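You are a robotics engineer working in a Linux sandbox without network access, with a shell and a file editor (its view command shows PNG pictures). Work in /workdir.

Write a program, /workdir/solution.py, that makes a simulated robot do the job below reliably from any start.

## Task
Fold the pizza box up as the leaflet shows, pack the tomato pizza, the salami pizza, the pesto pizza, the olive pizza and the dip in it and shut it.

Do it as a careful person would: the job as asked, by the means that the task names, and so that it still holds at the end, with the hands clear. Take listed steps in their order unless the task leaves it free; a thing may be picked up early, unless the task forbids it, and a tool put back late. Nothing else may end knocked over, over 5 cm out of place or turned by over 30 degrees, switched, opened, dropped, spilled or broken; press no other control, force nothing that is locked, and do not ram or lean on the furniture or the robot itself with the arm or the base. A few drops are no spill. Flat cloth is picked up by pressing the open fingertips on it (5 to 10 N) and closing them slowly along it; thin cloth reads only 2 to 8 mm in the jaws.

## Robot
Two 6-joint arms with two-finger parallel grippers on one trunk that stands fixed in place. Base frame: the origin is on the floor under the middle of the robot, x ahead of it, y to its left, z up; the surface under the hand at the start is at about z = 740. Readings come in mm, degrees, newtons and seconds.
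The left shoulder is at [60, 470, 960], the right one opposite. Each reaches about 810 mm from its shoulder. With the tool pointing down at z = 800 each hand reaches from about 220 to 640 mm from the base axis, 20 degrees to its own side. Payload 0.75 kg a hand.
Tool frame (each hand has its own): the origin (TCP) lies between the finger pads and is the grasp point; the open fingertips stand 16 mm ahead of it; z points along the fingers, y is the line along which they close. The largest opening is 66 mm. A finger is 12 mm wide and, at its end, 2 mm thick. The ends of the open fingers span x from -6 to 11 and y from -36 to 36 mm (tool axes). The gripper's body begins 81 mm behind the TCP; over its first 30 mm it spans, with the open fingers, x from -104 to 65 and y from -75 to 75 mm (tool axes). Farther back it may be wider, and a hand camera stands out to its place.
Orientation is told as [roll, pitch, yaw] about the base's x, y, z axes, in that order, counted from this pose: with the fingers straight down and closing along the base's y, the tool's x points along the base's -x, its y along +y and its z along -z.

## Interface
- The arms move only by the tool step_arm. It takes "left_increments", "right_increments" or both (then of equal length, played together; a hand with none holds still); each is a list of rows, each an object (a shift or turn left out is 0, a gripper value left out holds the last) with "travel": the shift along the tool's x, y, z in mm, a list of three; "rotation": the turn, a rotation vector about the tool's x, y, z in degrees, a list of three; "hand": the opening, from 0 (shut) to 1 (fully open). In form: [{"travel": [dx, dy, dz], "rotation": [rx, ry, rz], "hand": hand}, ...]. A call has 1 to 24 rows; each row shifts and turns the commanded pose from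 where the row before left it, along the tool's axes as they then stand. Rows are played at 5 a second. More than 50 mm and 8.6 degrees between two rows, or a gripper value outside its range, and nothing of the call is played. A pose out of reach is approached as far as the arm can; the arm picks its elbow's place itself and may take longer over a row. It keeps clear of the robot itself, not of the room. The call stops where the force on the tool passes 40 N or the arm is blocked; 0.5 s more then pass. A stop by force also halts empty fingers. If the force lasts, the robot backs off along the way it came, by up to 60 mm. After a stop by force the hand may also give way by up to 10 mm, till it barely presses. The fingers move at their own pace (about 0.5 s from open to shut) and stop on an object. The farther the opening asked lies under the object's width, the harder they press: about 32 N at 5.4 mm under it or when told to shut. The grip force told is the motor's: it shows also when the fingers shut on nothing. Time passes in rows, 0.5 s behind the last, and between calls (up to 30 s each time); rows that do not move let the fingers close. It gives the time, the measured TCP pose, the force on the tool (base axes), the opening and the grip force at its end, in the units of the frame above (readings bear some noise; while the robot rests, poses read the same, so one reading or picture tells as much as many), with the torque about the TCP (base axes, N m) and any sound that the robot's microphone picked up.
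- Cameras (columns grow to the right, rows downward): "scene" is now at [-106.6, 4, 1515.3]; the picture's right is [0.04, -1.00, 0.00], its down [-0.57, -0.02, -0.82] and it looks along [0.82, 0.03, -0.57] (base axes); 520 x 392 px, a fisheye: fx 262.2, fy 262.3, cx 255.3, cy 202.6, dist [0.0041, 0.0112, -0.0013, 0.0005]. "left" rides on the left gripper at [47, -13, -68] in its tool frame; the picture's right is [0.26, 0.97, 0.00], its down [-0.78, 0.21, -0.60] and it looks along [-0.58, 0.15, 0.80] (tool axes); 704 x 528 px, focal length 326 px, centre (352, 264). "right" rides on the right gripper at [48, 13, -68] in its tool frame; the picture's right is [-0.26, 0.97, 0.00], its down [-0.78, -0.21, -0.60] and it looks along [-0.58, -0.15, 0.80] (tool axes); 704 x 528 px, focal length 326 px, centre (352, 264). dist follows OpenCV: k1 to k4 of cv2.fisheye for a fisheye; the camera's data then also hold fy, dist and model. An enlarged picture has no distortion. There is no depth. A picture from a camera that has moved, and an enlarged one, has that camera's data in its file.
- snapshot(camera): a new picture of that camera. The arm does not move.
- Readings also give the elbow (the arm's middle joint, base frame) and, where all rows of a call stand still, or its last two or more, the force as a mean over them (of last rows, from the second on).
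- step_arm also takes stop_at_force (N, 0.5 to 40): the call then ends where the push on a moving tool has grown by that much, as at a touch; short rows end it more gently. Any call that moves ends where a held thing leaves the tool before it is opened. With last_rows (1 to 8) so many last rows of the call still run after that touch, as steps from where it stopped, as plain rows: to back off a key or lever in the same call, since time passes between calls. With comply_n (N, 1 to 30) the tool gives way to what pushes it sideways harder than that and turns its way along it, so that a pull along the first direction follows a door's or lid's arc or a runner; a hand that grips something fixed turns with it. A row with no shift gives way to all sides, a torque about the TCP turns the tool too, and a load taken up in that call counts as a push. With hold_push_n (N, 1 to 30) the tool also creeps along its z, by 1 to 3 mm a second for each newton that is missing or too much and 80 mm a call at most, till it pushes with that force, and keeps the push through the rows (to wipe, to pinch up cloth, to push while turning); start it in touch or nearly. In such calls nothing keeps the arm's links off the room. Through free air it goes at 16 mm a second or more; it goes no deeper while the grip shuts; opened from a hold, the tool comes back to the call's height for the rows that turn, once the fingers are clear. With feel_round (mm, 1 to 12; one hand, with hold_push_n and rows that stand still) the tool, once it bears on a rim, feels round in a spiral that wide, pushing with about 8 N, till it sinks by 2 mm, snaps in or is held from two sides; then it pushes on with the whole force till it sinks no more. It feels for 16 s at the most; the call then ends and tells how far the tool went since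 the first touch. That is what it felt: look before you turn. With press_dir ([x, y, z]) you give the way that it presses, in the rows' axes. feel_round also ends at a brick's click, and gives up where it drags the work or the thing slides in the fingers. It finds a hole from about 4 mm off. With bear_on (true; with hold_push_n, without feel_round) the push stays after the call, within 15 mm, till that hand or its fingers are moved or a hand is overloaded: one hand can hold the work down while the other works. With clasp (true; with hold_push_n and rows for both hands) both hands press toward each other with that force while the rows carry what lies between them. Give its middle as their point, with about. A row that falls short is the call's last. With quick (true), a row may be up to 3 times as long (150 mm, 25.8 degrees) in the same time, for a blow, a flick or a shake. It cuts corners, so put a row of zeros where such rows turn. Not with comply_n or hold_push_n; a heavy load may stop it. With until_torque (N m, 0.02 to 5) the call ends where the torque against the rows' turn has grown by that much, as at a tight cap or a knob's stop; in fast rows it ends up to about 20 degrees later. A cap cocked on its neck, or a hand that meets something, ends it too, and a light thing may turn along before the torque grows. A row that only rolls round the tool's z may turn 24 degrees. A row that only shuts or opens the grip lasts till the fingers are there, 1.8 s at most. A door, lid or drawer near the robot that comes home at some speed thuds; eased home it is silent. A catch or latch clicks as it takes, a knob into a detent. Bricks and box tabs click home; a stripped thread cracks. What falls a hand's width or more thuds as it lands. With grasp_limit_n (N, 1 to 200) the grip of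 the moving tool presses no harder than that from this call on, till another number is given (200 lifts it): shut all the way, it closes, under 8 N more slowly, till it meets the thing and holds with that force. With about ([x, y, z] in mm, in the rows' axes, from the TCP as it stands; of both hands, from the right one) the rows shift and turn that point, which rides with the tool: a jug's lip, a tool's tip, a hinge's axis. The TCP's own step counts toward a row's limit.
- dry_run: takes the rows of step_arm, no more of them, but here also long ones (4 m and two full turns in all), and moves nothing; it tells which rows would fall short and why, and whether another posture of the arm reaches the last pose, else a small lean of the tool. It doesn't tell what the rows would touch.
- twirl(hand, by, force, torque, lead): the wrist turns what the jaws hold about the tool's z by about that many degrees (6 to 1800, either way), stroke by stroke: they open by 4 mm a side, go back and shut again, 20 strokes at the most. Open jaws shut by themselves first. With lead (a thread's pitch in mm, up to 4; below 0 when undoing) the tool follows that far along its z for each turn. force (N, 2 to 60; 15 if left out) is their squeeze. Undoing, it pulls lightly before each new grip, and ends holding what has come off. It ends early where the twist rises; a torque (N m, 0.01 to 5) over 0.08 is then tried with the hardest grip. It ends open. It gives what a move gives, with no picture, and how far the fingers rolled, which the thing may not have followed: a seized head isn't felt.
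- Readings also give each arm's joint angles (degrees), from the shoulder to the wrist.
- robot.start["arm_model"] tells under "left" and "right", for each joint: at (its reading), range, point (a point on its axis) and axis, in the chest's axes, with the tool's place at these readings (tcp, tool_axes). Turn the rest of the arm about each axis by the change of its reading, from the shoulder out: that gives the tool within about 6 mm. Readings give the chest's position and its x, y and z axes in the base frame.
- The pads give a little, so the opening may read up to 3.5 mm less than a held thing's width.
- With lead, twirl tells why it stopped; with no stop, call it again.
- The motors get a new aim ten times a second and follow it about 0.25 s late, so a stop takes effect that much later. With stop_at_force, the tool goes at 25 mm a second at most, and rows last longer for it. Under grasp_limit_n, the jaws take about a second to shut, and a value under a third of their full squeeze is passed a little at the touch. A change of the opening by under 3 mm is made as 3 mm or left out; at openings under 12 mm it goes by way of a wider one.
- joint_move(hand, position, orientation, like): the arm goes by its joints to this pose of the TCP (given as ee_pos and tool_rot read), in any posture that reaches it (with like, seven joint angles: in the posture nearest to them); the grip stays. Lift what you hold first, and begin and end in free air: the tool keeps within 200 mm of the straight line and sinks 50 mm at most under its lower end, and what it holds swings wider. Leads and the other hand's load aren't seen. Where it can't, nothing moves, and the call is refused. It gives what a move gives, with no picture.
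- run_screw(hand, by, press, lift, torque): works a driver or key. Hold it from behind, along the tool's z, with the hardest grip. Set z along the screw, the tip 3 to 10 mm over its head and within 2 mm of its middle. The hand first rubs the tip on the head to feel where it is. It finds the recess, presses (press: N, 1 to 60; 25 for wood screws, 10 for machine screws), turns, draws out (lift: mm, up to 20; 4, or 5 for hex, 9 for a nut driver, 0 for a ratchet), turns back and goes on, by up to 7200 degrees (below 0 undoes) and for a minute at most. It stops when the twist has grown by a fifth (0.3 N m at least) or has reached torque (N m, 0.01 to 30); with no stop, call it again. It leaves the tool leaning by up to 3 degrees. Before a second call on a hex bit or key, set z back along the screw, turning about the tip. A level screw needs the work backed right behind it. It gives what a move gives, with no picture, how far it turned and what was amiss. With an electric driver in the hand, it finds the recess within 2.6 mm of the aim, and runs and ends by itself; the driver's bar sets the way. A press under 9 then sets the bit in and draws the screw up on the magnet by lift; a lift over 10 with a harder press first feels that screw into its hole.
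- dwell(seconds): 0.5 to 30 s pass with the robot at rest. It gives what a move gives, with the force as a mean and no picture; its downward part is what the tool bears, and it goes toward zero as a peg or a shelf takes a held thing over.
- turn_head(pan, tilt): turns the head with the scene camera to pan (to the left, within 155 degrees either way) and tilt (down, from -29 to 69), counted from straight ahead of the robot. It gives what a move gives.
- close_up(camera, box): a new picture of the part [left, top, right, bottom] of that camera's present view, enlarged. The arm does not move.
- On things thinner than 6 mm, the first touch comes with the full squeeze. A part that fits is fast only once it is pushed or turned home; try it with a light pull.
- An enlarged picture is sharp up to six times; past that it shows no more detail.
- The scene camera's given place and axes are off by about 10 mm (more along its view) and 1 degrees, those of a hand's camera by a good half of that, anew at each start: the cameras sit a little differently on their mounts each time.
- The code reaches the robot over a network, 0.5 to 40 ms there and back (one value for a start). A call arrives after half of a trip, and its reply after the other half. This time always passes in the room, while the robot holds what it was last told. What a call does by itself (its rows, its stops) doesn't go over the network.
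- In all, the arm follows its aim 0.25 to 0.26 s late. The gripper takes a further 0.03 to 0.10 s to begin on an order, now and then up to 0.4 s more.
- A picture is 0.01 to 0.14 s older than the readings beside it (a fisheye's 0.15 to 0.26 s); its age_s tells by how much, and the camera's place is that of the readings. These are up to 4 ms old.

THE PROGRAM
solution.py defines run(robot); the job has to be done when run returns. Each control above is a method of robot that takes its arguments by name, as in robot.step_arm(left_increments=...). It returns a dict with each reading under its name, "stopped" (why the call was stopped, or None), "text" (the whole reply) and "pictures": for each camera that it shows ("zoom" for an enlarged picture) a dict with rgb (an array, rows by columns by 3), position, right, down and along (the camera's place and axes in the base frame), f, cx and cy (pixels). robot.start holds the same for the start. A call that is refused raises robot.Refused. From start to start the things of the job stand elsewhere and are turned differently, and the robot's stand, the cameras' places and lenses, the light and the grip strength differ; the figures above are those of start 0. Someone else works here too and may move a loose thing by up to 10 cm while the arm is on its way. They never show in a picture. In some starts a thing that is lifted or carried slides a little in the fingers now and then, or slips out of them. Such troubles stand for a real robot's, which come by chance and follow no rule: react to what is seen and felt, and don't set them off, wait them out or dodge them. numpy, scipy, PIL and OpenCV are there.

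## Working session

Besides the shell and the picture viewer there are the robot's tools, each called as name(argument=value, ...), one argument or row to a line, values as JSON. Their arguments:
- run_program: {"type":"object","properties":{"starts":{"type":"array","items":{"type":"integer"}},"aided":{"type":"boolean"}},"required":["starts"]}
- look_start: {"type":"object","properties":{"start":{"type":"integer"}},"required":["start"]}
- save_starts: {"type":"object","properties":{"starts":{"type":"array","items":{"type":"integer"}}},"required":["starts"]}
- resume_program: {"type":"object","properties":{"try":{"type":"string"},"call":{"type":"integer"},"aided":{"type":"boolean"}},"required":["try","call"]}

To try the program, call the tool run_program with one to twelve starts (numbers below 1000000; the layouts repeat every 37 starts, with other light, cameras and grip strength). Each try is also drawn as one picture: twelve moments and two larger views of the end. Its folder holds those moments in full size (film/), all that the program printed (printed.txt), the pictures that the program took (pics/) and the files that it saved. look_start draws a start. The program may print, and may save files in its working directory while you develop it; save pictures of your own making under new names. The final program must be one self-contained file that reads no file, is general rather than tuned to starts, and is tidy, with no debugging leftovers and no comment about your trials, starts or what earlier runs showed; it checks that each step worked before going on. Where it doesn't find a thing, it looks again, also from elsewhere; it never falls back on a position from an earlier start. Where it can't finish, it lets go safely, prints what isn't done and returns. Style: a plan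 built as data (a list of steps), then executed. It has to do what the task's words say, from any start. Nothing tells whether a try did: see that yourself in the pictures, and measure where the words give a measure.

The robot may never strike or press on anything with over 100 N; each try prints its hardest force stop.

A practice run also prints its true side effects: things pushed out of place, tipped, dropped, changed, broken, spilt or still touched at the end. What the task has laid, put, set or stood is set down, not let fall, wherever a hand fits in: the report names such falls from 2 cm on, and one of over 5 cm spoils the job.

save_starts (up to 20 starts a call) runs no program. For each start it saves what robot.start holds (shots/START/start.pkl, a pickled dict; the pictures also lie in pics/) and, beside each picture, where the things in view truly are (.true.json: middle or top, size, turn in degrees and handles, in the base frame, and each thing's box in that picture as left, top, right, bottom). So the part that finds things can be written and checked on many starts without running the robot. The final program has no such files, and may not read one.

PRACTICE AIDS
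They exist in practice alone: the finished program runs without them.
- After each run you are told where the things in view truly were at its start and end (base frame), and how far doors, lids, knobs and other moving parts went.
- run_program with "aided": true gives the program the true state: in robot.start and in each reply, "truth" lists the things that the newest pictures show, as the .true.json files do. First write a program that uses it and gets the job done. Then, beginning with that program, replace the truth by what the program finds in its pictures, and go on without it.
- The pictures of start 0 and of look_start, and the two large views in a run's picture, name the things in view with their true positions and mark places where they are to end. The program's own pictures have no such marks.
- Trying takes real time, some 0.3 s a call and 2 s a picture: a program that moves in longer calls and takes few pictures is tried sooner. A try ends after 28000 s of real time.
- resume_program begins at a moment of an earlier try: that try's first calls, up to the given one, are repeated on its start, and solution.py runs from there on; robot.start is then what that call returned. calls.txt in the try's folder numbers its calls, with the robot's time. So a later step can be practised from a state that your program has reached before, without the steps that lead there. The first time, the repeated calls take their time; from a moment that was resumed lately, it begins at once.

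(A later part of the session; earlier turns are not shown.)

```bash
cd /workdir && cat src/c_vision.py
```

```text
from a_geometry import *


# ---------------------------------------------------------------------------- the blank

def mirrored(points):
    return [(-u, v) for u, v in points]


def both_halves(points):
    return points + mirrored(points[::-1])


def blank_panels():
    """name: (the panel it hangs on, a point of the crease, the crease's axis, outline, cut edges), all lying flat."""
    def middle(parent, v, edge, free_end=False):
        cuts = [both_halves(edge)] if free_end else [edge, mirrored(edge)]
        return parent, (0, v, 1.5), np.sign(v) * EX, both_halves(edge), cuts

    panels = {
        'floor': (None, ZERO, EZ, both_halves([(86.5, -91.7), (86.5, 91.5)]), []),
        'front wall': middle('floor', -91.7, [(88, -91.7), (88, -141.8)]),
        'wall top': middle('front wall', -141.8, [(84.5, -141.8), (84.5, -148.4)]),
        'inner wall': middle('wall top', -148.4, [(83.9, -148.4), (81.1, -196.4), (66, -196.4), (64, -199.5), (32, -199.5), (30, -196.4)], True),
        'back wall': middle('floor', 91.5, [(86.5, 91.5), (86.5, 141.5)]),
        'lid': ('back wall', (0, 141.5, 1.5), EX, both_halves([(82.1, 141.5), (82.1, 314.8)]), []),
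        'flap': middle('lid', 314.8, [(77.2, 314.8), (65.2, 356.4)], True),
    }
    side = [(86.5, -88.3), (136.5, -88.3), (136.5, 88.3), (86.5, 88.3)]
    front_ear = [(89.6, -88.3), (89.6, -148), (124, -148), (134.5, -129), (134.5, -88.3)]
    back_ear = [(89.4, 88.3), (89.4, 146.1), (124, 146.1), (134.5, 127), (134.5, 88.3)]
    wing = [(82.1, 147.5), (91, 150.7), (100.3, 157.1), (110.6, 169.3), (123.8, 194.6), (123.8, 292.1), (82.1, 308.6)]
    for name, s, put in (('far', 1, list), ('near', -1, mirrored)):
        panels[name + ' side'] = ('floor', (s * 86.5, 0, 1.5), -s * EY, put(side), [put(side[1:3])])
        panels[name + ' front ear'] = (name + ' side', (0, -88.3, 1.5), -EX, put(front_ear), [put(front_ear)])
        panels[name + ' back ear'] = (name + ' side', (0, 88.3, 1.5), EX, put(back_ear), [put(back_ear)])
        panels[name + ' wing'] = ('lid', (s * 82.1, 0, 1.5), -s * EY, put(wing), [put(wing)])
    return panels


PANELS = blank_panels()


def edge_samples():
    """Points along the cut edges and creases: each with its outward normal, its panel and the panel that hangs there."""
    samples = []
    for name, (parent, _, _, outline, cuts) in PANELS.items():
        edges = [(a, b, 4.0, name, '') for cut in cuts for a, b in zip(cut, cut[1:])]
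        for a, b, step, owner, hung in edges + [(outline[0], outline[-1], 6.0, parent, name)] * bool(parent):
            a, length, d = np.array(a), norm(np.subtract(b, a)), unit(np.subtract(b, a))
            n = np.array([d[1], -d[0]])
            n *= np.sign(n @ (a - np.mean(outline, axis=0))) * (-1 if hung else 1)
            if length > 9:
                samples += [([*(a + t * d), 1.5], [*n, 0], owner, hung) for t in np.linspace(3, length - 3, int(length / step))]
    return map(np.array, zip(*samples))


def half_planes(outline):
    hull = cv2.convexHull(np.float32(outline))[:, 0].astype(float)
    d = np.roll(hull, -1, axis=0) - hull
    n = np.column_stack([d[:, 1], -d[:, 0]]) / norm(d, axis=1)[:, None]
    return n, (n * hull).sum(1)


def lineage(name):
    return [name] + lineage(PANELS[name][0]) if name else []


EDGE_POINTS, EDGE_NORMALS, EDGE_OWNERS, EDGE_HUNG = edge_samples()
OWNED = {name: EDGE_OWNERS == name for name in PANELS}
HUNG = {name: EDGE_HUNG == name for name in PANELS}
CARRIED = {name: np.array([name in lineage(owner) for owner in EDGE_OWNERS]) for name in PANELS}
BOUNDS = {name: half_planes(panel[3]) for name, panel in PANELS.items()}
CREASES = [name for name in PANELS if name != 'floor']


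def carried_by(groups):
    """Which edge samples move with the creases named in these groups."""
    return sum((CARRIED[name] for group in groups for name in group), np.zeros(len(EDGE_POINTS))) > 0


class Box:
    """Where the box lies and how far each crease is folded."""

    def __init__(self, frame, angles=None):
        self.frame = frame
        self.angles = dict(angles or dict.fromkeys(PANELS, 0.0))

    def folded(self, changes):
        return Box(self.frame, {**self.angles, **changes})

    def panels(self):
        """For each panel, the map from the flat blank to where it now is."""
        frames = {None: self.frame}
        for name, (parent, point, axis, _, _) in PANELS.items():
            frames[name] = frames[parent] @ about(point, axis, self.angles[name])
        del frames[None]
        return frames

    def edges(self):
        """Where the edge samples are."""
        points = np.zeros_like(EDGE_POINTS)
        for name, T in self.panels().items():
            points[OWNED[name]] = apply(T, EDGE_POINTS[OWNED[name]])
        return points

    def distance(self, points):
        """How far each point is from the card."""
        gaps = []
        for name, T in self.panels().items():
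            p = apply(inv(T), points)
            gaps.append(np.hypot(np.maximum((p[:, :2] @ BOUNDS[name][0].T - BOUNDS[name][1]).max(1), 0), p[:, 2] - 1.5) - 1.5)
        return np.min(gaps, axis=0)

    def edges_seen_from(self, eye):
        """The rims of the faces turned to the eye: points, outward normals, directions, how squarely each face is seen, and which show."""
        frames = self.panels()
        points, normals, faces, onward = (np.zeros_like(EDGE_POINTS) for _ in range(4))
        for name, T in frames.items():
            own, R = OWNED[name], T[:3, :3]
            points[own], normals[own], faces[own] = apply(T, EDGE_POINTS[own]), EDGE_NORMALS[own] @ R.T, R[:, 2]
            onward[HUNG[name]] = EDGE_NORMALS[HUNG[name]] @ R.T
        along, sight = np.cross(faces, normals), (eye - points) / norm(eye - points, axis=1)[:, None]
        facing, across = (sight * faces).sum(1), np.cross(along, sight)
        across *= (np.sign((across * normals).sum(1)) / norm(across, axis=1))[:, None]
        crease, faces = EDGE_HUNG != '', np.sign(facing)[:, None] * faces
        end_on = ~crease & (abs(facing) <= 0.12) & ((sight * normals).sum(1) > 0.5)
        seen = end_on | (abs(facing) > 0.12) & (~crease | ((across * onward).sum(1) < -0.12))
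        normals[crease], normals[end_on] = across[crease], -faces[end_on]
        points += 1.5 * np.where(crease[:, None], across, faces)
        for name, T in frames.items():
            e, p = apply(inv(T), eye) - 1.5 * EZ, apply(inv(T), points) - 1.5 * EZ
            behind = seen & (p[:, 2] * e[2] < 0) & ~OWNED[name] & ~HUNG[name]
            hit = e[:2] + (p[behind, :2] - e[:2]) * (e[2] / (e[2] - p[behind, 2]))[:, None]
            seen[behind] = (hit @ BOUNDS[name][0].T - BOUNDS[name][1]).max(1) > 2.5
        return points, normals, along, abs(facing), seen


# ---------------------------------------------------------------------------- pictures

def stated_camera(picture):
    R = np.column_stack([picture['right'], picture['down'], picture['along']])
    return pose(Rotation.from_matrix(R).as_matrix(), picture['position'])


def sample(image, xy):
    """The image at pixel positions of any shape; nan outside."""
    flat = np.float32(xy).reshape(-1, xy.shape[-2], 2) - 0.5
    values = cv2.remap(image, flat, None, cv2.INTER_LINEAR, borderValue=[np.nan] * 4)
    return values.reshape(xy.shape[:-1] + image.shape[2:])


class View:
    """A picture and the camera's pose. Card is told from wood and from its own brown cut edges by being bluer."""

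    def __init__(self, picture, camera):
        self.camera, self.f, self.centre = camera, picture['f'], np.array([picture['cx'], picture['cy']])
        self.rgb = cv2.GaussianBlur(np.float32(picture['rgb']), (0, 0), 0.7)
        self.warmth, self.fields = np.log((self.rgb[..., 0] + 8) / (self.rgb[..., 2] + 8)), {}

    def project(self, points):
        """Pixel positions and depths."""
        q = apply(inv(self.camera), points)
        return self.centre + self.f * q[..., :2] / np.maximum(q[..., 2:], 1), q[..., 2]

    def rims(self, box):
        """The card's edges that should show: which, their places, pixels, outward pixel normals, pixels per mm,
        and where bare wood shows in place of the card."""
        points, normals, along, facing, seen = box.edges_seen_from(self.camera[:3, 3])
        xy, depth = self.project(points)
        seen &= (depth > 25) & (xy > 4).all(1) & (xy < np.array(self.rgb.shape[1::-1]) - 4).all(1)
        points, xy = points[seen], xy[seen]
        t = self.project(points + along[seen])[0] - xy
        n = np.column_stack([-t[:, 1], t[:, 0]]) / (norm(t, axis=1)[:, None] + 1e-9)
        n *= np.sign((n * (self.project(points + normals[seen])[0] - xy)).sum(1))[:, None]
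        inside = sample(self.warmth, self.project(np.vstack([points - 5 * normals[seen], box.frame[:3, 3]]))[0])
        bare = (inside[:len(xy)] > np.nanpercentile(np.append(inside, 0), 25) + 0.55) & (facing[seen] > 0.25)
        return np.flatnonzero(seen), points, xy, n, self.f / depth[seen], bare

    def edge_field(self, blur):
        """A blurred vector field that points from card to wood across each such edge."""
        blur = 2.0 ** np.round(np.log2(np.clip(blur, 1, 16)))
        if not self.fields:
            dimming, warming = (np.dstack(np.gradient(m)[::-1]) for m in (-np.log(self.rgb[..., 2] + 8), self.warmth))
            strength = np.sqrt(np.maximum((dimming * warming).sum(2), 0))
            self.fields[0] = dimming * (np.clip(strength - 0.02, 0, 0.1) / (norm(dimming, axis=2) + 1e-6))[..., None]
        if blur not in self.fields:
            self.fields[blur] = cv2.GaussianBlur(self.fields[0], (0, 0), blur) * blur
        return self.fields[blur]

    def find_edges(self, xy, n, radius):
        """How far along each normal the card ends (nan where no such edge is within the radius)."""
        reach = int(2 * radius.max()) + 1
        s = np.arange(-reach - 8, reach + 9) / 2
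        line = sample(self.rgb, xy[:, None] + n[:, None] * s[:, None]) + 8
        blue, warmth = line[..., 2], np.log(line[..., 0] / line[..., 2])
        card = np.nanpercentile(np.append(warmth[:, :reach + 4], 0), 20)
        k = np.arange(8, len(s) - 8)
        inside = (warmth[:, k - 4] + warmth[:, k - 7]) / 2
        slope = np.nan_to_num((blue[:, k - 1] - blue[:, k + 1]) / blue[:, k - 4])
        good = ((inside < card + 0.42) & (np.fmax(warmth[:, k + 3], warmth[:, k + 7]) > inside + 0.1)
                & (blue[:, k + 3] < 0.8 * blue[:, k - 4]) & (abs(s[k]) <= radius[:, None]))
        good[:, 1:-1] &= (slope[:, 1:-1] >= slope[:, 2:]) & (slope[:, 1:-1] >= slope[:, :-2])
        good[:, [0, -1]] = False
        score = good * np.minimum(slope, 0.2) * (1 - 0.5 * abs(s[k]) / radius[:, None])
        best, row = score.argmax(1), np.arange(len(xy))
        a, b, c = (slope[row, np.clip(best + i, 0, len(k) - 1)] for i in (-1, 0, 1))
        offset = s[k][best] + 0.25 * (a - c) / np.minimum(a - 2 * b + c, -1e-6)
        return np.where(score[row, best] > 0.03, offset, np.nan)


def agreement(view, box, blur_mm, moves=None, among=None):
    """How well the box's edges lie on card edges; with `moves`, once for the box under each of those maps."""
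    index, points, xy, n, scale, bare = view.rims(box)
    keep = np.ones(len(index), bool) if among is None else among[index]
    if keep.sum() < 2:
        return 0.0
    if moves is not None:
        keep[1::2] = False
        xy = view.project(np.einsum('kij,nj->kni', moves[:, :3, :3], points[keep]) + moves[:, None, :3, 3])[0]
    else:
        xy = xy[keep]
    field = view.edge_field(blur_mm * np.median(scale[keep]))
    outward = np.nan_to_num((sample(field, xy) * n[keep]).sum(-1))
    return (outward if moves is not None else np.where(bare[keep], -0.05, np.maximum(outward, -0.4 * outward))).sum(-1)


def search_place(views, box, reach, turn, step, among=None):
    """The box slid on the table by up to `reach` and turned by up to `turn` to where it fits best."""
    grid = np.arange(-reach, reach + 0.1, step)
    moves = np.tile(np.eye(4), (len(grid) ** 2, 1, 1))
    moves[:, :2, 3] = np.stack(np.meshgrid(grid, grid), -1).reshape(-1, 2)
    found = []
    for yaw in span(-turn, turn, step / 3):
        turned = Box(box.frame @ about([0, 70, 0], EZ, yaw), box.angles)
        score = sum(agreement(view, turned, 0.7 * step, moves, among) for view in views) + np.zeros(len(moves))
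        found.append((score.max(), moves[score.argmax()] @ turned.frame))
    return Box(max(found, key=lambda f: f[0])[1], box.angles)


def search_angles(views, box, ranges, among):
    """The box with these creases at the angles within their ranges that fit best; in doubt, the expected ones win."""
    step = {name: 60 / (10 + np.sqrt(CARRIED[name].sum())) * len(ranges) for name in ranges}
    expected = box.angles

    def merit(option):
        surprise = norm([option.angles[name] - expected[name] for name in ranges])
        return sum(agreement(view, option, blur, among=among) for view in views) - 0.6 * min(surprise / 30, 1)

    for blur in (1.5 * len(ranges), 1.5):
        box = max((box.folded(dict(zip(ranges, angles))) for angles in product(*(span(*ranges[name], step[name]) for name in ranges))), key=merit)
        ranges = {name: (box.angles[name] - step[name], box.angles[name] + step[name]) for name in ranges}
        step = {name: step[name] / 2.5 for name in ranges}
    return box


ON_TABLE = (0.01, 0.01, 5, 15, 15, 0.01)


class Fit:
    """Draws a box onto the edges in the views. `loose` gives the doubt in its turns and shifts and `creases` in its angles."""

    def __init__(self, views, box, loose, creases=None, radii=(8, 5, 3, 2, 1.5, 1.5), among=None):
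        creases = creases or {}
        self.among = np.ones(len(EDGE_POINTS), bool) if among is None else among
        prior = 1 / np.array([*loose, *creases.values()]) ** 2
        total = np.zeros(len(prior))
        self.box = box
        for radius in radii:
            J, r = self.measure(views, list(creases), radius)
            step = np.zeros(len(prior))
            for scale in (radius, radius / 2, radius / 4, radius / 4):
                w = 1 / (1 + ((r - J @ step) / scale) ** 2) / (4 * scale) ** 2
                self.information = J.T @ (J * w[:, None])
                step = np.linalg.solve(self.information + np.diag(prior), J.T @ (w * r) - prior * total)
            total += step
            self.box = Box(self.box.frame @ twist(step), self.box.angles)
            for name, turn in zip(creases, step[6:]):
                self.box.angles[name] += turn
        doubt = np.sqrt(np.diag(inv(self.information + np.diag(prior))))
        self.doubt, self.crease_doubt = doubt[:6], dict(zip(creases, doubt[6:]))
        close = abs(r - J @ step) < 0.9
        self.matched = np.bincount(self.index[close], minlength=len(EDGE_POINTS))
        self.rms = np.sqrt(np.mean(np.append((r - J @ step)[close], 0.5) ** 2))

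    def measure(self, views, creases, radius):
        """How far the edges found lie from the model's, in mm, and how that changes with the box's pose and angles."""
        B, frames = self.box.frame, self.box.panels()
        rows, gaps, found = [np.zeros((0, 6 + len(creases)))], [[]], [np.zeros(0, int)]
        self.missing = np.zeros(len(EDGE_POINTS))
        for view in views:
            index, points, xy, n, scale, bare = view.rims(self.box)
            if not len(index):
                continue
            offset = view.find_edges(xy, n, np.clip(radius * scale, 1.8, 45))
            ok = np.isfinite(offset) & self.among[index]
            self.missing[index[bare & ~ok & self.among[index]]] += 1
            index, points, xy, n, scale = index[ok], points[ok], xy[ok], n[ok], scale[ok]
            across = np.column_stack([n, -((xy - view.centre) * n).sum(1) / view.f]) @ view.camera[:3, :3].T
            columns = [np.radians(np.cross(points - B[:3, 3], across) @ B[:3, :3]), across @ B[:3, :3]]
            for name in creases:
                point, axis = apply(frames[name], PANELS[name][1]), frames[name][:3, :3] @ PANELS[name][2]
                columns.append(np.radians(np.cross(points - point, across) @ axis) * CARRIED[name][index])
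            rows.append(np.column_stack(columns))
            gaps.append(offset[ok] / scale)
            found.append(index)
        self.index = np.concatenate(found)
        return np.vstack(rows), np.concatenate(gaps)

    def sound(self, least):
        """Enough edges were found, and hardly any is missing where bare table shows."""
        return self.matched.sum() >= least and self.missing.sum() < 0.15 * self.matched.sum()
```

```bash
cd /workdir && cat src/d_cell.py
```

```text
from b_servo import *
from c_vision import *


# ---------------------------------------------------------------------------- the work place

PARKED = {hand: pose(DOWN, [260, -400 * s, 980]) for hand, s in SIDE.items()}
WATCHING = {'left': pose(rz(-90) @ DOWN, [330, 330, 1000]), 'right': pose(rz(90) @ DOWN, [330, -310, 920])}
HEAD_POSES = [(0, 50), (20, 45), (-20, 45)]
DECK_X, DECK_Z = 174.0, 836.0  # the hands must keep beyond or above this edge of the robot's stand
CLUTTER_Y, CLUTTER_Z = -385.0, 845.0  # the like for other people's things on the right of the table
BOARD = TABLE + 10
# Looks at the flat blank that tell an arm's errors: the point (u, v), the tool's tilt about x and y, its yaw and the distance.
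SURVEY = {
    'left': [(60, 100, 0, 0, 90, 170), (0, 280, -45, 0, -45, 260), (60, 100, 30, -30, -90, 260), (60, 0, -45, 0, 90, 260),
             (-60, 200, 0, 45, -90, 260), (60, 280, 0, -30, -90, 210), (60, 100, -30, 30, -135, 260), (0, 200, 30, 0, 0, 210),
             (60, 200, 0, -45, 180, 210), (60, 280, -30, 30, -135, 260)],
    'right': [(60, 0, 0, 0, 180, 260), (60, -150, 45, 0, -135, 210), (60, -80, -30, -30, 90, 260), (-60, -80, 0, 45, 90, 260),
              (60, 100, 20, -20, 45, 260), (0, -80, -30, -30, 180, 210), (0, 0, 45, 0, 45, 260), (60, 0, 30, 30, -45, 210),
              (60, -150, 0, -45, 180, 210), (60, -80, 45, 0, 180, 260)]}
USUAL_PLACE = on_table(325, -50, 0)


def hand_balls(hand, T, width):
    """Balls that stand for the fingers, the gripper and the forearm: their middles and radii."""
    finger = [(2.5, 1.5, 13, 3.5), (2.5, 4, 4, 6.5), (2, 7.5, -10, 10), (1, 12, -30, 15), (0, 15, -58, 21)]
    balls = [(x, s * (y + width / 2), z, r) for x, y, z, r in finger for s in (1, -1)]
    balls += [(0, y, -88, 23) for y in (-58, -20, 20, 58)] + [(52, 14 * SIDE[hand], -82, 18), (-92, 0, -118, 30), (-52, 0, -108, 25)]
    balls = np.array(balls + [(0, 0, z, 38) for z in (-125, -165, -205)], float)
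    middles, q = apply(T, balls[:, :3]), inverse(hand, T)
    if q is None:
        return middles, balls[:, 3]
    elbow, wrist = chain(hand, q)[1][2:4]
    return np.vstack([middles, np.linspace(wrist, elbow, 7)]), np.append(balls[:, 3], [40] * 7)


def outside(*sides):
    """The distance from a block, given how far beyond each of its sides the points lie."""
    return norm(np.maximum(sides, 0), axis=0) + np.minimum(np.max(sides, axis=0), 0)


def off_deck(points):
    return outside(points[:, 0] - DECK_X, points[:, 2] - DECK_Z)


class Cell(Body):
    """The robot with what it knows of its own errors, the box, the board and the food."""

    def __init__(self, robot):
        super().__init__(robot)
        self.box, self.board, self.food = Box(USUAL_PLACE), None, {}
        self.head, self.head_mount, self.scene, self.notes = None, np.eye(4), None, {}
        self.felt = ()  # the creases whose angles the fingers have just felt

    # ------------------------------------------------------------------------ moving about

    def free_space(self, points):
        """How far each point is from the board with its food and the things on the right of the table."""
        x, y, z = points.T
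        gaps = [outside(y - CLUTTER_Y, z - CLUTTER_Z)]
        if self.board:
            edge, slope, right_end, left_end = self.board
            before, beside = edge + slope * y - x, np.maximum(right_end - y, y - left_end)
            gaps += [outside(before, beside, z - BOARD), outside(before + 4, beside, z - BOARD - 28)]
        return np.min(gaps, axis=0)

    def clearance(self, hand, T, width):
        """How far the hand and forearm keep from the box, the table, the other hand and all else."""
        middles, radii = hand_balls(hand, T, width)
        other = self.arms[OTHER[hand]]
        others, their_radii = hand_balls(other.hand, other.tool(), other.width)
        apart = (norm(middles[:, None] - others, axis=2) - their_radii).min(1) - 10
        gaps = [self.box.distance(middles), middles[:, 2] - TABLE, self.free_space(middles), off_deck(middles), apart]
        return (np.min(gaps, axis=0) - radii).min()

    def ease(self, hand, poses, width):
        """How much is to spare in these poses, of the arm's range and of the space around the box."""
        told = [self.arms[hand].as_read(T) for T in poses]
        spare = [margin(hand, told) - 2]
        for T, command in zip(poses, told):
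            middles, radii = hand_balls(hand, T, width)
            pushing = apply(shift(-4, 0, -30) @ command @ inv(T), middles)
            spare.append((np.minimum(self.free_space(middles), off_deck(pushing)) - radii).min())
        return min(spare)

    def route(self, hand, T, height):
        """Poses that lead to T at no less than this height, with the wrist turning by its joints on the way across."""
        arm = self.arms[hand]
        A, B = (up(P, max(height - P[2, 3], 0)) for P in (arm.goal, T))
        a, b = inverse(hand, inv(arm.base) @ A, arm.aimed), inverse(hand, inv(arm.base) @ B)
        if a is None or b is None:
            return None
        n = int(max(norm(B[:3, 3] - A[:3, 3]) / 35, abs(b - a).max() / 8)) + 1
        across = [pose((arm.base @ forward(hand, a + t * (b - a)))[:3, :3], A[:3, 3] + t * (B[:3, 3] - A[:3, 3]))
                  for t in np.arange(1, n + 1) / n]
        poses = [row.pose for row in line(arm.goal, [A])] + across + [row.pose for row in line(B, [T])]
        return poses if all(inverse(hand, inv(arm.base) @ P) is not None for P in poses) else None

    def travel(self, hand, T, width=None, **options):
        """To T by the lowest route that keeps clear of things."""
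        arm, best = self.arms[hand], (-np.inf, None)
        opening = arm.width if width is None else width
        wanted = min(15, self.clearance(hand, arm.goal, opening) - 1, self.clearance(hand, T, opening) - 1)
        for height in (0, 835, 870, 910, 960, 1010):
            poses = self.route(hand, T, height)
            if poses:
                best = max(best, (min(self.clearance(hand, P, opening) for P in poses), poses), key=lambda option: option[0])
            if best[0] >= wanted:
                break
        if best[1] is None:
            raise Trouble(f'the {hand} hand has no way there')
        self.play({hand: [Row(P, width, ZERO) for P in best[1]]}, **options)

    def withdraw(self, *hands, to=WATCHING):
        """The hands go where they hide little and their cameras face the box."""
        for hand in hands:
            if not np.allclose(self.arms[hand].goal, to[hand]) or self.arms[hand].width < OPEN - 2:
                self.travel(hand, to[hand])
                self.play({hand: [Row(to[hand], OPEN)]}, squeeze=200)
            if not self.arms[hand].known:
                self.regain_track(hand)
                self.move(hand, [to[hand]])

    def recover(self):
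        """After trouble: each hand lets go, backs out the way it came in and withdraws. One that holds the box down goes last."""
        for arm in sorted(self.arms.values(), key=lambda arm: -arm.width):
            hand = arm.hand
            if self.clearance(hand, arm.tool(), arm.width) < 25:
                T, width = arm.tool(), min(arm.width + 14, OPEN)
                exits = [up(back(T, d), dz) for d, dz in ((60, 0), (45, 35), (0, 60))]
                exits = [P for P in exits if margin(hand, [P]) > -20] or exits
                out = max(exits, key=lambda P: sum(min(self.clearance(hand, between(T, P, t), width), 10) for t in (0.2, 0.5, 1)))
                self.play({hand: [Row(T, width, ZERO)] * 2 + line(T, [out], mm=15)}, squeeze=200)
        self.withdraw(*SIDE)

    # ------------------------------------------------------------------------ looking

    def turn_head(self, pan, tilt):
        if self.head != (pan, tilt):
            self.call('turn_head', pan=pan, tilt=tilt)
            self.wait(2.5)
            self.head, self.scene = (pan, tilt), self.call('snapshot', camera='scene')['pictures']['scene']

    def head_view(self, points, border=8):
        """A close-up of the part of the head's view that holds these points."""
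        q = apply(inv(stated_camera(self.scene) @ self.head_mount), points)
        r = np.hypot(q[:, 0], q[:, 1])
        xy = [self.scene['cx'], self.scene['cy']] + self.scene['f'] * q[:, :2] * (np.arctan2(r, q[:, 2]) / (r + 1e-6))[:, None]
        part = np.clip([xy.min(0) - border, xy.max(0) + border], 0, [519, 391])
        picture = self.call('close_up', camera='scene', box=[int(x) for x in part.ravel()])['pictures']['zoom']
        return View(picture, stated_camera(picture) @ self.head_mount)

    def hand_view(self, hand):
        picture = self.call('snapshot', camera=hand)['pictures'][hand]
        return View(picture, self.arms[hand].tool() @ self.arms[hand].mount)

    def table_view(self):
        return self.head_view([[x, y, TABLE] for x in (200, 660) for y in (-430, 450)], border=0)

    def fit_box(self, views, watched, reach):
        """Fits the box near where it was. `watched` lists groups of creases, with their ranges, that may have turned."""
        steady = ~carried_by(watched)
        box = search_place(views, self.box, reach, reach / 4, np.clip(reach / 5, 3, 10), steady)
        box = Fit(views, box, ON_TABLE, radii=(8, 5, 3) if reach > 30 else (4, 2.5), among=steady).box
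        for i, group in enumerate(watched):
            group = {name: box.angles[name] + np.array([-20, 20]) if name in self.felt else limits for name, limits in group.items()}
            box = search_angles(views, box, group, carried_by([group]) & ~carried_by(watched[i + 1:]))
        creases = {name: 5 if any(name in group for group in watched) else 1 for name in CREASES if abs(box.angles[name]) > 3}
        return Fit(views, box, (0.01, 0.01, 1, 3, 3, 0.01), creases, radii=(3, 2, 1.5, 1.5))

    def look(self, watched=(), hands=()):
        """Measures the box anew; where it isn't found, with more cameras, farther about and with the head turned."""
        views = [self.head_view(self.box.edges())] + [self.hand_view(hand) for hand in hands]
        fit = self.fit_box(views, watched, 15)
        for head in HEAD_POSES:
            if fit.sound(70):
                break
            self.turn_head(*head)
            views = [self.table_view()] + [self.hand_view(hand) for hand in SIDE]
            self.turn_head(*HEAD_POSES[0])
            fit = max([self.fit_box(views, watched, reach) for reach in (15, 130)], key=lambda f: f.matched.sum() - 3 * f.missing.sum())
        if fit.matched.sum() < 50:
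            raise Trouble('the box is not to be seen')
        self.box = fit.box
        return fit

    def confirm(self, *hands):
        """A last look before a hand closes in. The box may have shifted a little, but not been moved away."""
        before = self.box.frame
        self.look(hands=hands)
        if norm(apply(self.box.frame, [[0, -150, 0], [0, 250, 0]]) - apply(before, [[0, -150, 0], [0, 250, 0]]), axis=1).max() > 14:
            raise Trouble('the box has been moved')

    # ------------------------------------------------------------------------ learning the robot's errors

    def sight_blank(self):
        """The blank as the head's stated pose has it."""
        for head in HEAD_POSES:
            self.turn_head(*head)
            view = self.table_view()
            rough = Fit([view], search_place([view], Box(USUAL_PLACE), 170, 42, 10), (0.01, 0.01, 10, 20, 20, 0.01), radii=(15, 10, 6, 4)).box
            if Fit([view], rough, (0.7, 0.7, 2, 30, 30, 15)).sound(90):
                return rough
        raise Trouble('the flat blank is not to be seen')

    def survey_pose(self, hand, look):
        """The pose for one look of the survey, shifted toward the usual place as far as the arm needs."""
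        u, v, tilt_x, tilt_y, yaw, distance = look
        R = rotation([tilt_x, tilt_y, 0]) @ rz(yaw) @ DOWN
        for share in (1, 0.75, 0.5, 0.25, 0):
            T = tool_at(R, apply(between(USUAL_PLACE, self.box.frame, share), [u, v, 0]),
                        apply(self.arms[hand].mount, [0, -0.25 * distance, distance]))
            if margin(hand, [T]) > 14 and 250 < T[0, 3] < 500 and T[1, 3] * SIDE[hand] < 300 and back(T, 130)[0, 3] > 190:
                break
        return T

    def survey(self, hand):
        """Pictures of the blank from many postures, each with the arm's reading."""
        arm, sightings = self.arms[hand], []
        poses = [self.survey_pose(hand, look) for look in SURVEY[hand]]
        while poses:
            self.travel(hand, poses.pop(int(np.argmin([abs(inverse(hand, T) - arm.aimed).max() for T in poses]))))
            sightings.append(Sighting(hand, self.hand_view(hand), arm.q, arm.mount, self.box))
        self.withdraw(hand, to=PARKED)
        return sightings

    def calibrate(self):
        """Learns the errors of both arms and all cameras from the flat blank, and where that lies."""
        for hand, arm in self.arms.items():
            self.regain_track(hand)
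            arm.offsets, arm.base, self.head_mount = np.zeros(6), np.eye(4), np.eye(4)
            arm.mount = inv(arm.reading) @ stated_camera(self.call('snapshot', camera=hand)['pictures'][hand])
        self.withdraw(*SIDE, to=PARKED)
        self.box = self.sight_blank()
        sightings = self.survey('left') + self.survey('right')
        self.turn_head(*HEAD_POSES[0])
        edges = self.box.edges()
        views = [self.head_view(edges[part]) for part in (EDGE_POINTS[:, 1] < 100, EDGE_POINTS[:, 1] > 60)]
        seen = Fit(views, self.box, (0.7, 0.7, 2, 30, 30, 15), radii=(10, 6, 4, 3, 2, 1.5, 1.5))
        if not seen.sound(120):
            raise Trouble('the blank was moved during the survey')
        errors = solve_errors(sightings, self.box.frame)
        self.box = Box(on_table(*errors[:3]))
        for hand, arm in self.arms.items():
            arm.offsets, arm.base, askew = arm_errors(hand, errors)
            arm.mount, arm.goal = arm.mount @ askew, arm.tool()
        self.head_mount = inv(views[0].camera) @ self.box.frame @ inv(seen.box.frame) @ views[0].camera
        self.board = find_board(self.table_view())


def arm_errors(hand, errors):
    """From the solved vector: the joints' offsets, the shoulder's misplacement and the hand camera's."""
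    own, root = errors[3:].reshape(2, 18)[list(SIDE).index(hand)], shift(*shoulder(hand))
    return own[:6], root @ twist(own[6:12]) @ inv(root), twist(own[12:])


class Sighting:
    """One hand camera's picture of the flat blank, and where that lies as seen from the camera."""

    def __init__(self, hand, view, q, mount, box):
        self.hand, self.view, self.q, self.mount = hand, view, q, mount
        self.take(Fit([view], search_place([view], box, 72, 10, 8), (3, 3, 5, 30, 30, 12), radii=(20, 14, 10, 7, 5, 3, 2, 1.5, 1.5)))

    def take(self, fit):
        self.seen, self.sound = inv(self.view.camera) @ fit.box.frame, fit.sound(60)
        tool = inv(self.mount @ self.seen)
        carry = np.kron(np.eye(2), tool[:3, :3])
        carry[3:, :3] = np.radians(np.cross(tool[:3, 3], tool[:3, :3].T).T)
        play = carry @ np.diag([0.12] * 3 + [0.35] * 3) ** 2 @ carry.T
        self.weight = np.linalg.cholesky(inv(inv(fit.information + 1e-4 * np.eye(6)) + play)).T

    def camera(self, errors):
        offsets, base, askew = arm_errors(self.hand, errors)
        return base @ forward(self.hand, self.q + offsets) @ self.mount @ askew

    def misfit(self, errors):
        return self.weight @ twist_of(inv(self.camera(errors) @ self.seen) @ on_table(*errors[:3]))


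def solve_errors(sightings, rough):
    """The blank's place and both arms' errors that agree best with all sightings."""
    doubt = np.tile([2] * 6 + [0.3] * 3 + [2] * 3 + [0.6] * 3 + [4, 4, 7], 2)

    def solve(start, loss):
        misfits = lambda x: np.concatenate([s.misfit(x) for s in sightings if s.sound] + [x[3:] / doubt])
        return least_squares(misfits, start, loss=loss, f_scale=2.5, max_nfev=15).x

    errors = solve(solve(np.r_[rough[:2, 3], yaw_of(rough), np.zeros(36)], 'soft_l1'), 'cauchy')
    for s in sightings:
        s.view.camera = s.camera(errors)
        s.take(Fit([s.view], Box(on_table(*errors[:3])), (1, 1, 1, 4, 4, 4), radii=(5, 3, 2, 1.5, 1.5)))
    errors = solve(errors, 'cauchy')
    for hand in SIDE:
        if sum(s.sound and norm(s.misfit(errors)) < 5 for s in sightings if s.hand == hand) < 7:
            raise Trouble(f'the {hand} hand\'s pictures of the blank do not agree')
    return errors


def plan_view(view, corner, size, z, scale=1.0):
    """The level plane at height z as seen from above: rows run along x and columns along y from the corner."""
    x, y = np.meshgrid(*(corner[i] + (np.arange(int(size[i] * scale)) + 0.5) / scale for i in (0, 1)), indexing='ij')
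    return sample(view.rgb, view.project(np.dstack([x, y, np.full(x.shape, z)]))[0])


def find_board(view):
    """The foot of the dark board's near edge: x at y = 0, its slope, and the y of both its ends."""
    corner = np.array([410, -450])
    green = plan_view(view, corner, (200, 860), TABLE)[..., 1]
    dark = green[25:] < 0.52 * np.minimum(green[:-25], np.nanmedian(green[:60]))
    y = np.flatnonzero(dark.any(0))
    x, y = dark.argmax(0)[y] + 25 + corner[0], y + corner[1]
    lines = [(slope, np.histogram(x - slope * y, np.arange(430, 620, 3))) for slope in np.arange(-0.2, 0.2, 0.005)]
    slope, (counts, bins) = max(lines, key=lambda option: option[1][0].max())
    on = abs(x - slope * y - bins[counts.argmax()] - 1.5) < 3
    if on.sum() < 200:
        raise Trouble('the board is not to be seen')
    return (*np.polyfit(y[on], x[on], 1)[::-1], *np.percentile(y[on], [0.5, 99.5]))
```

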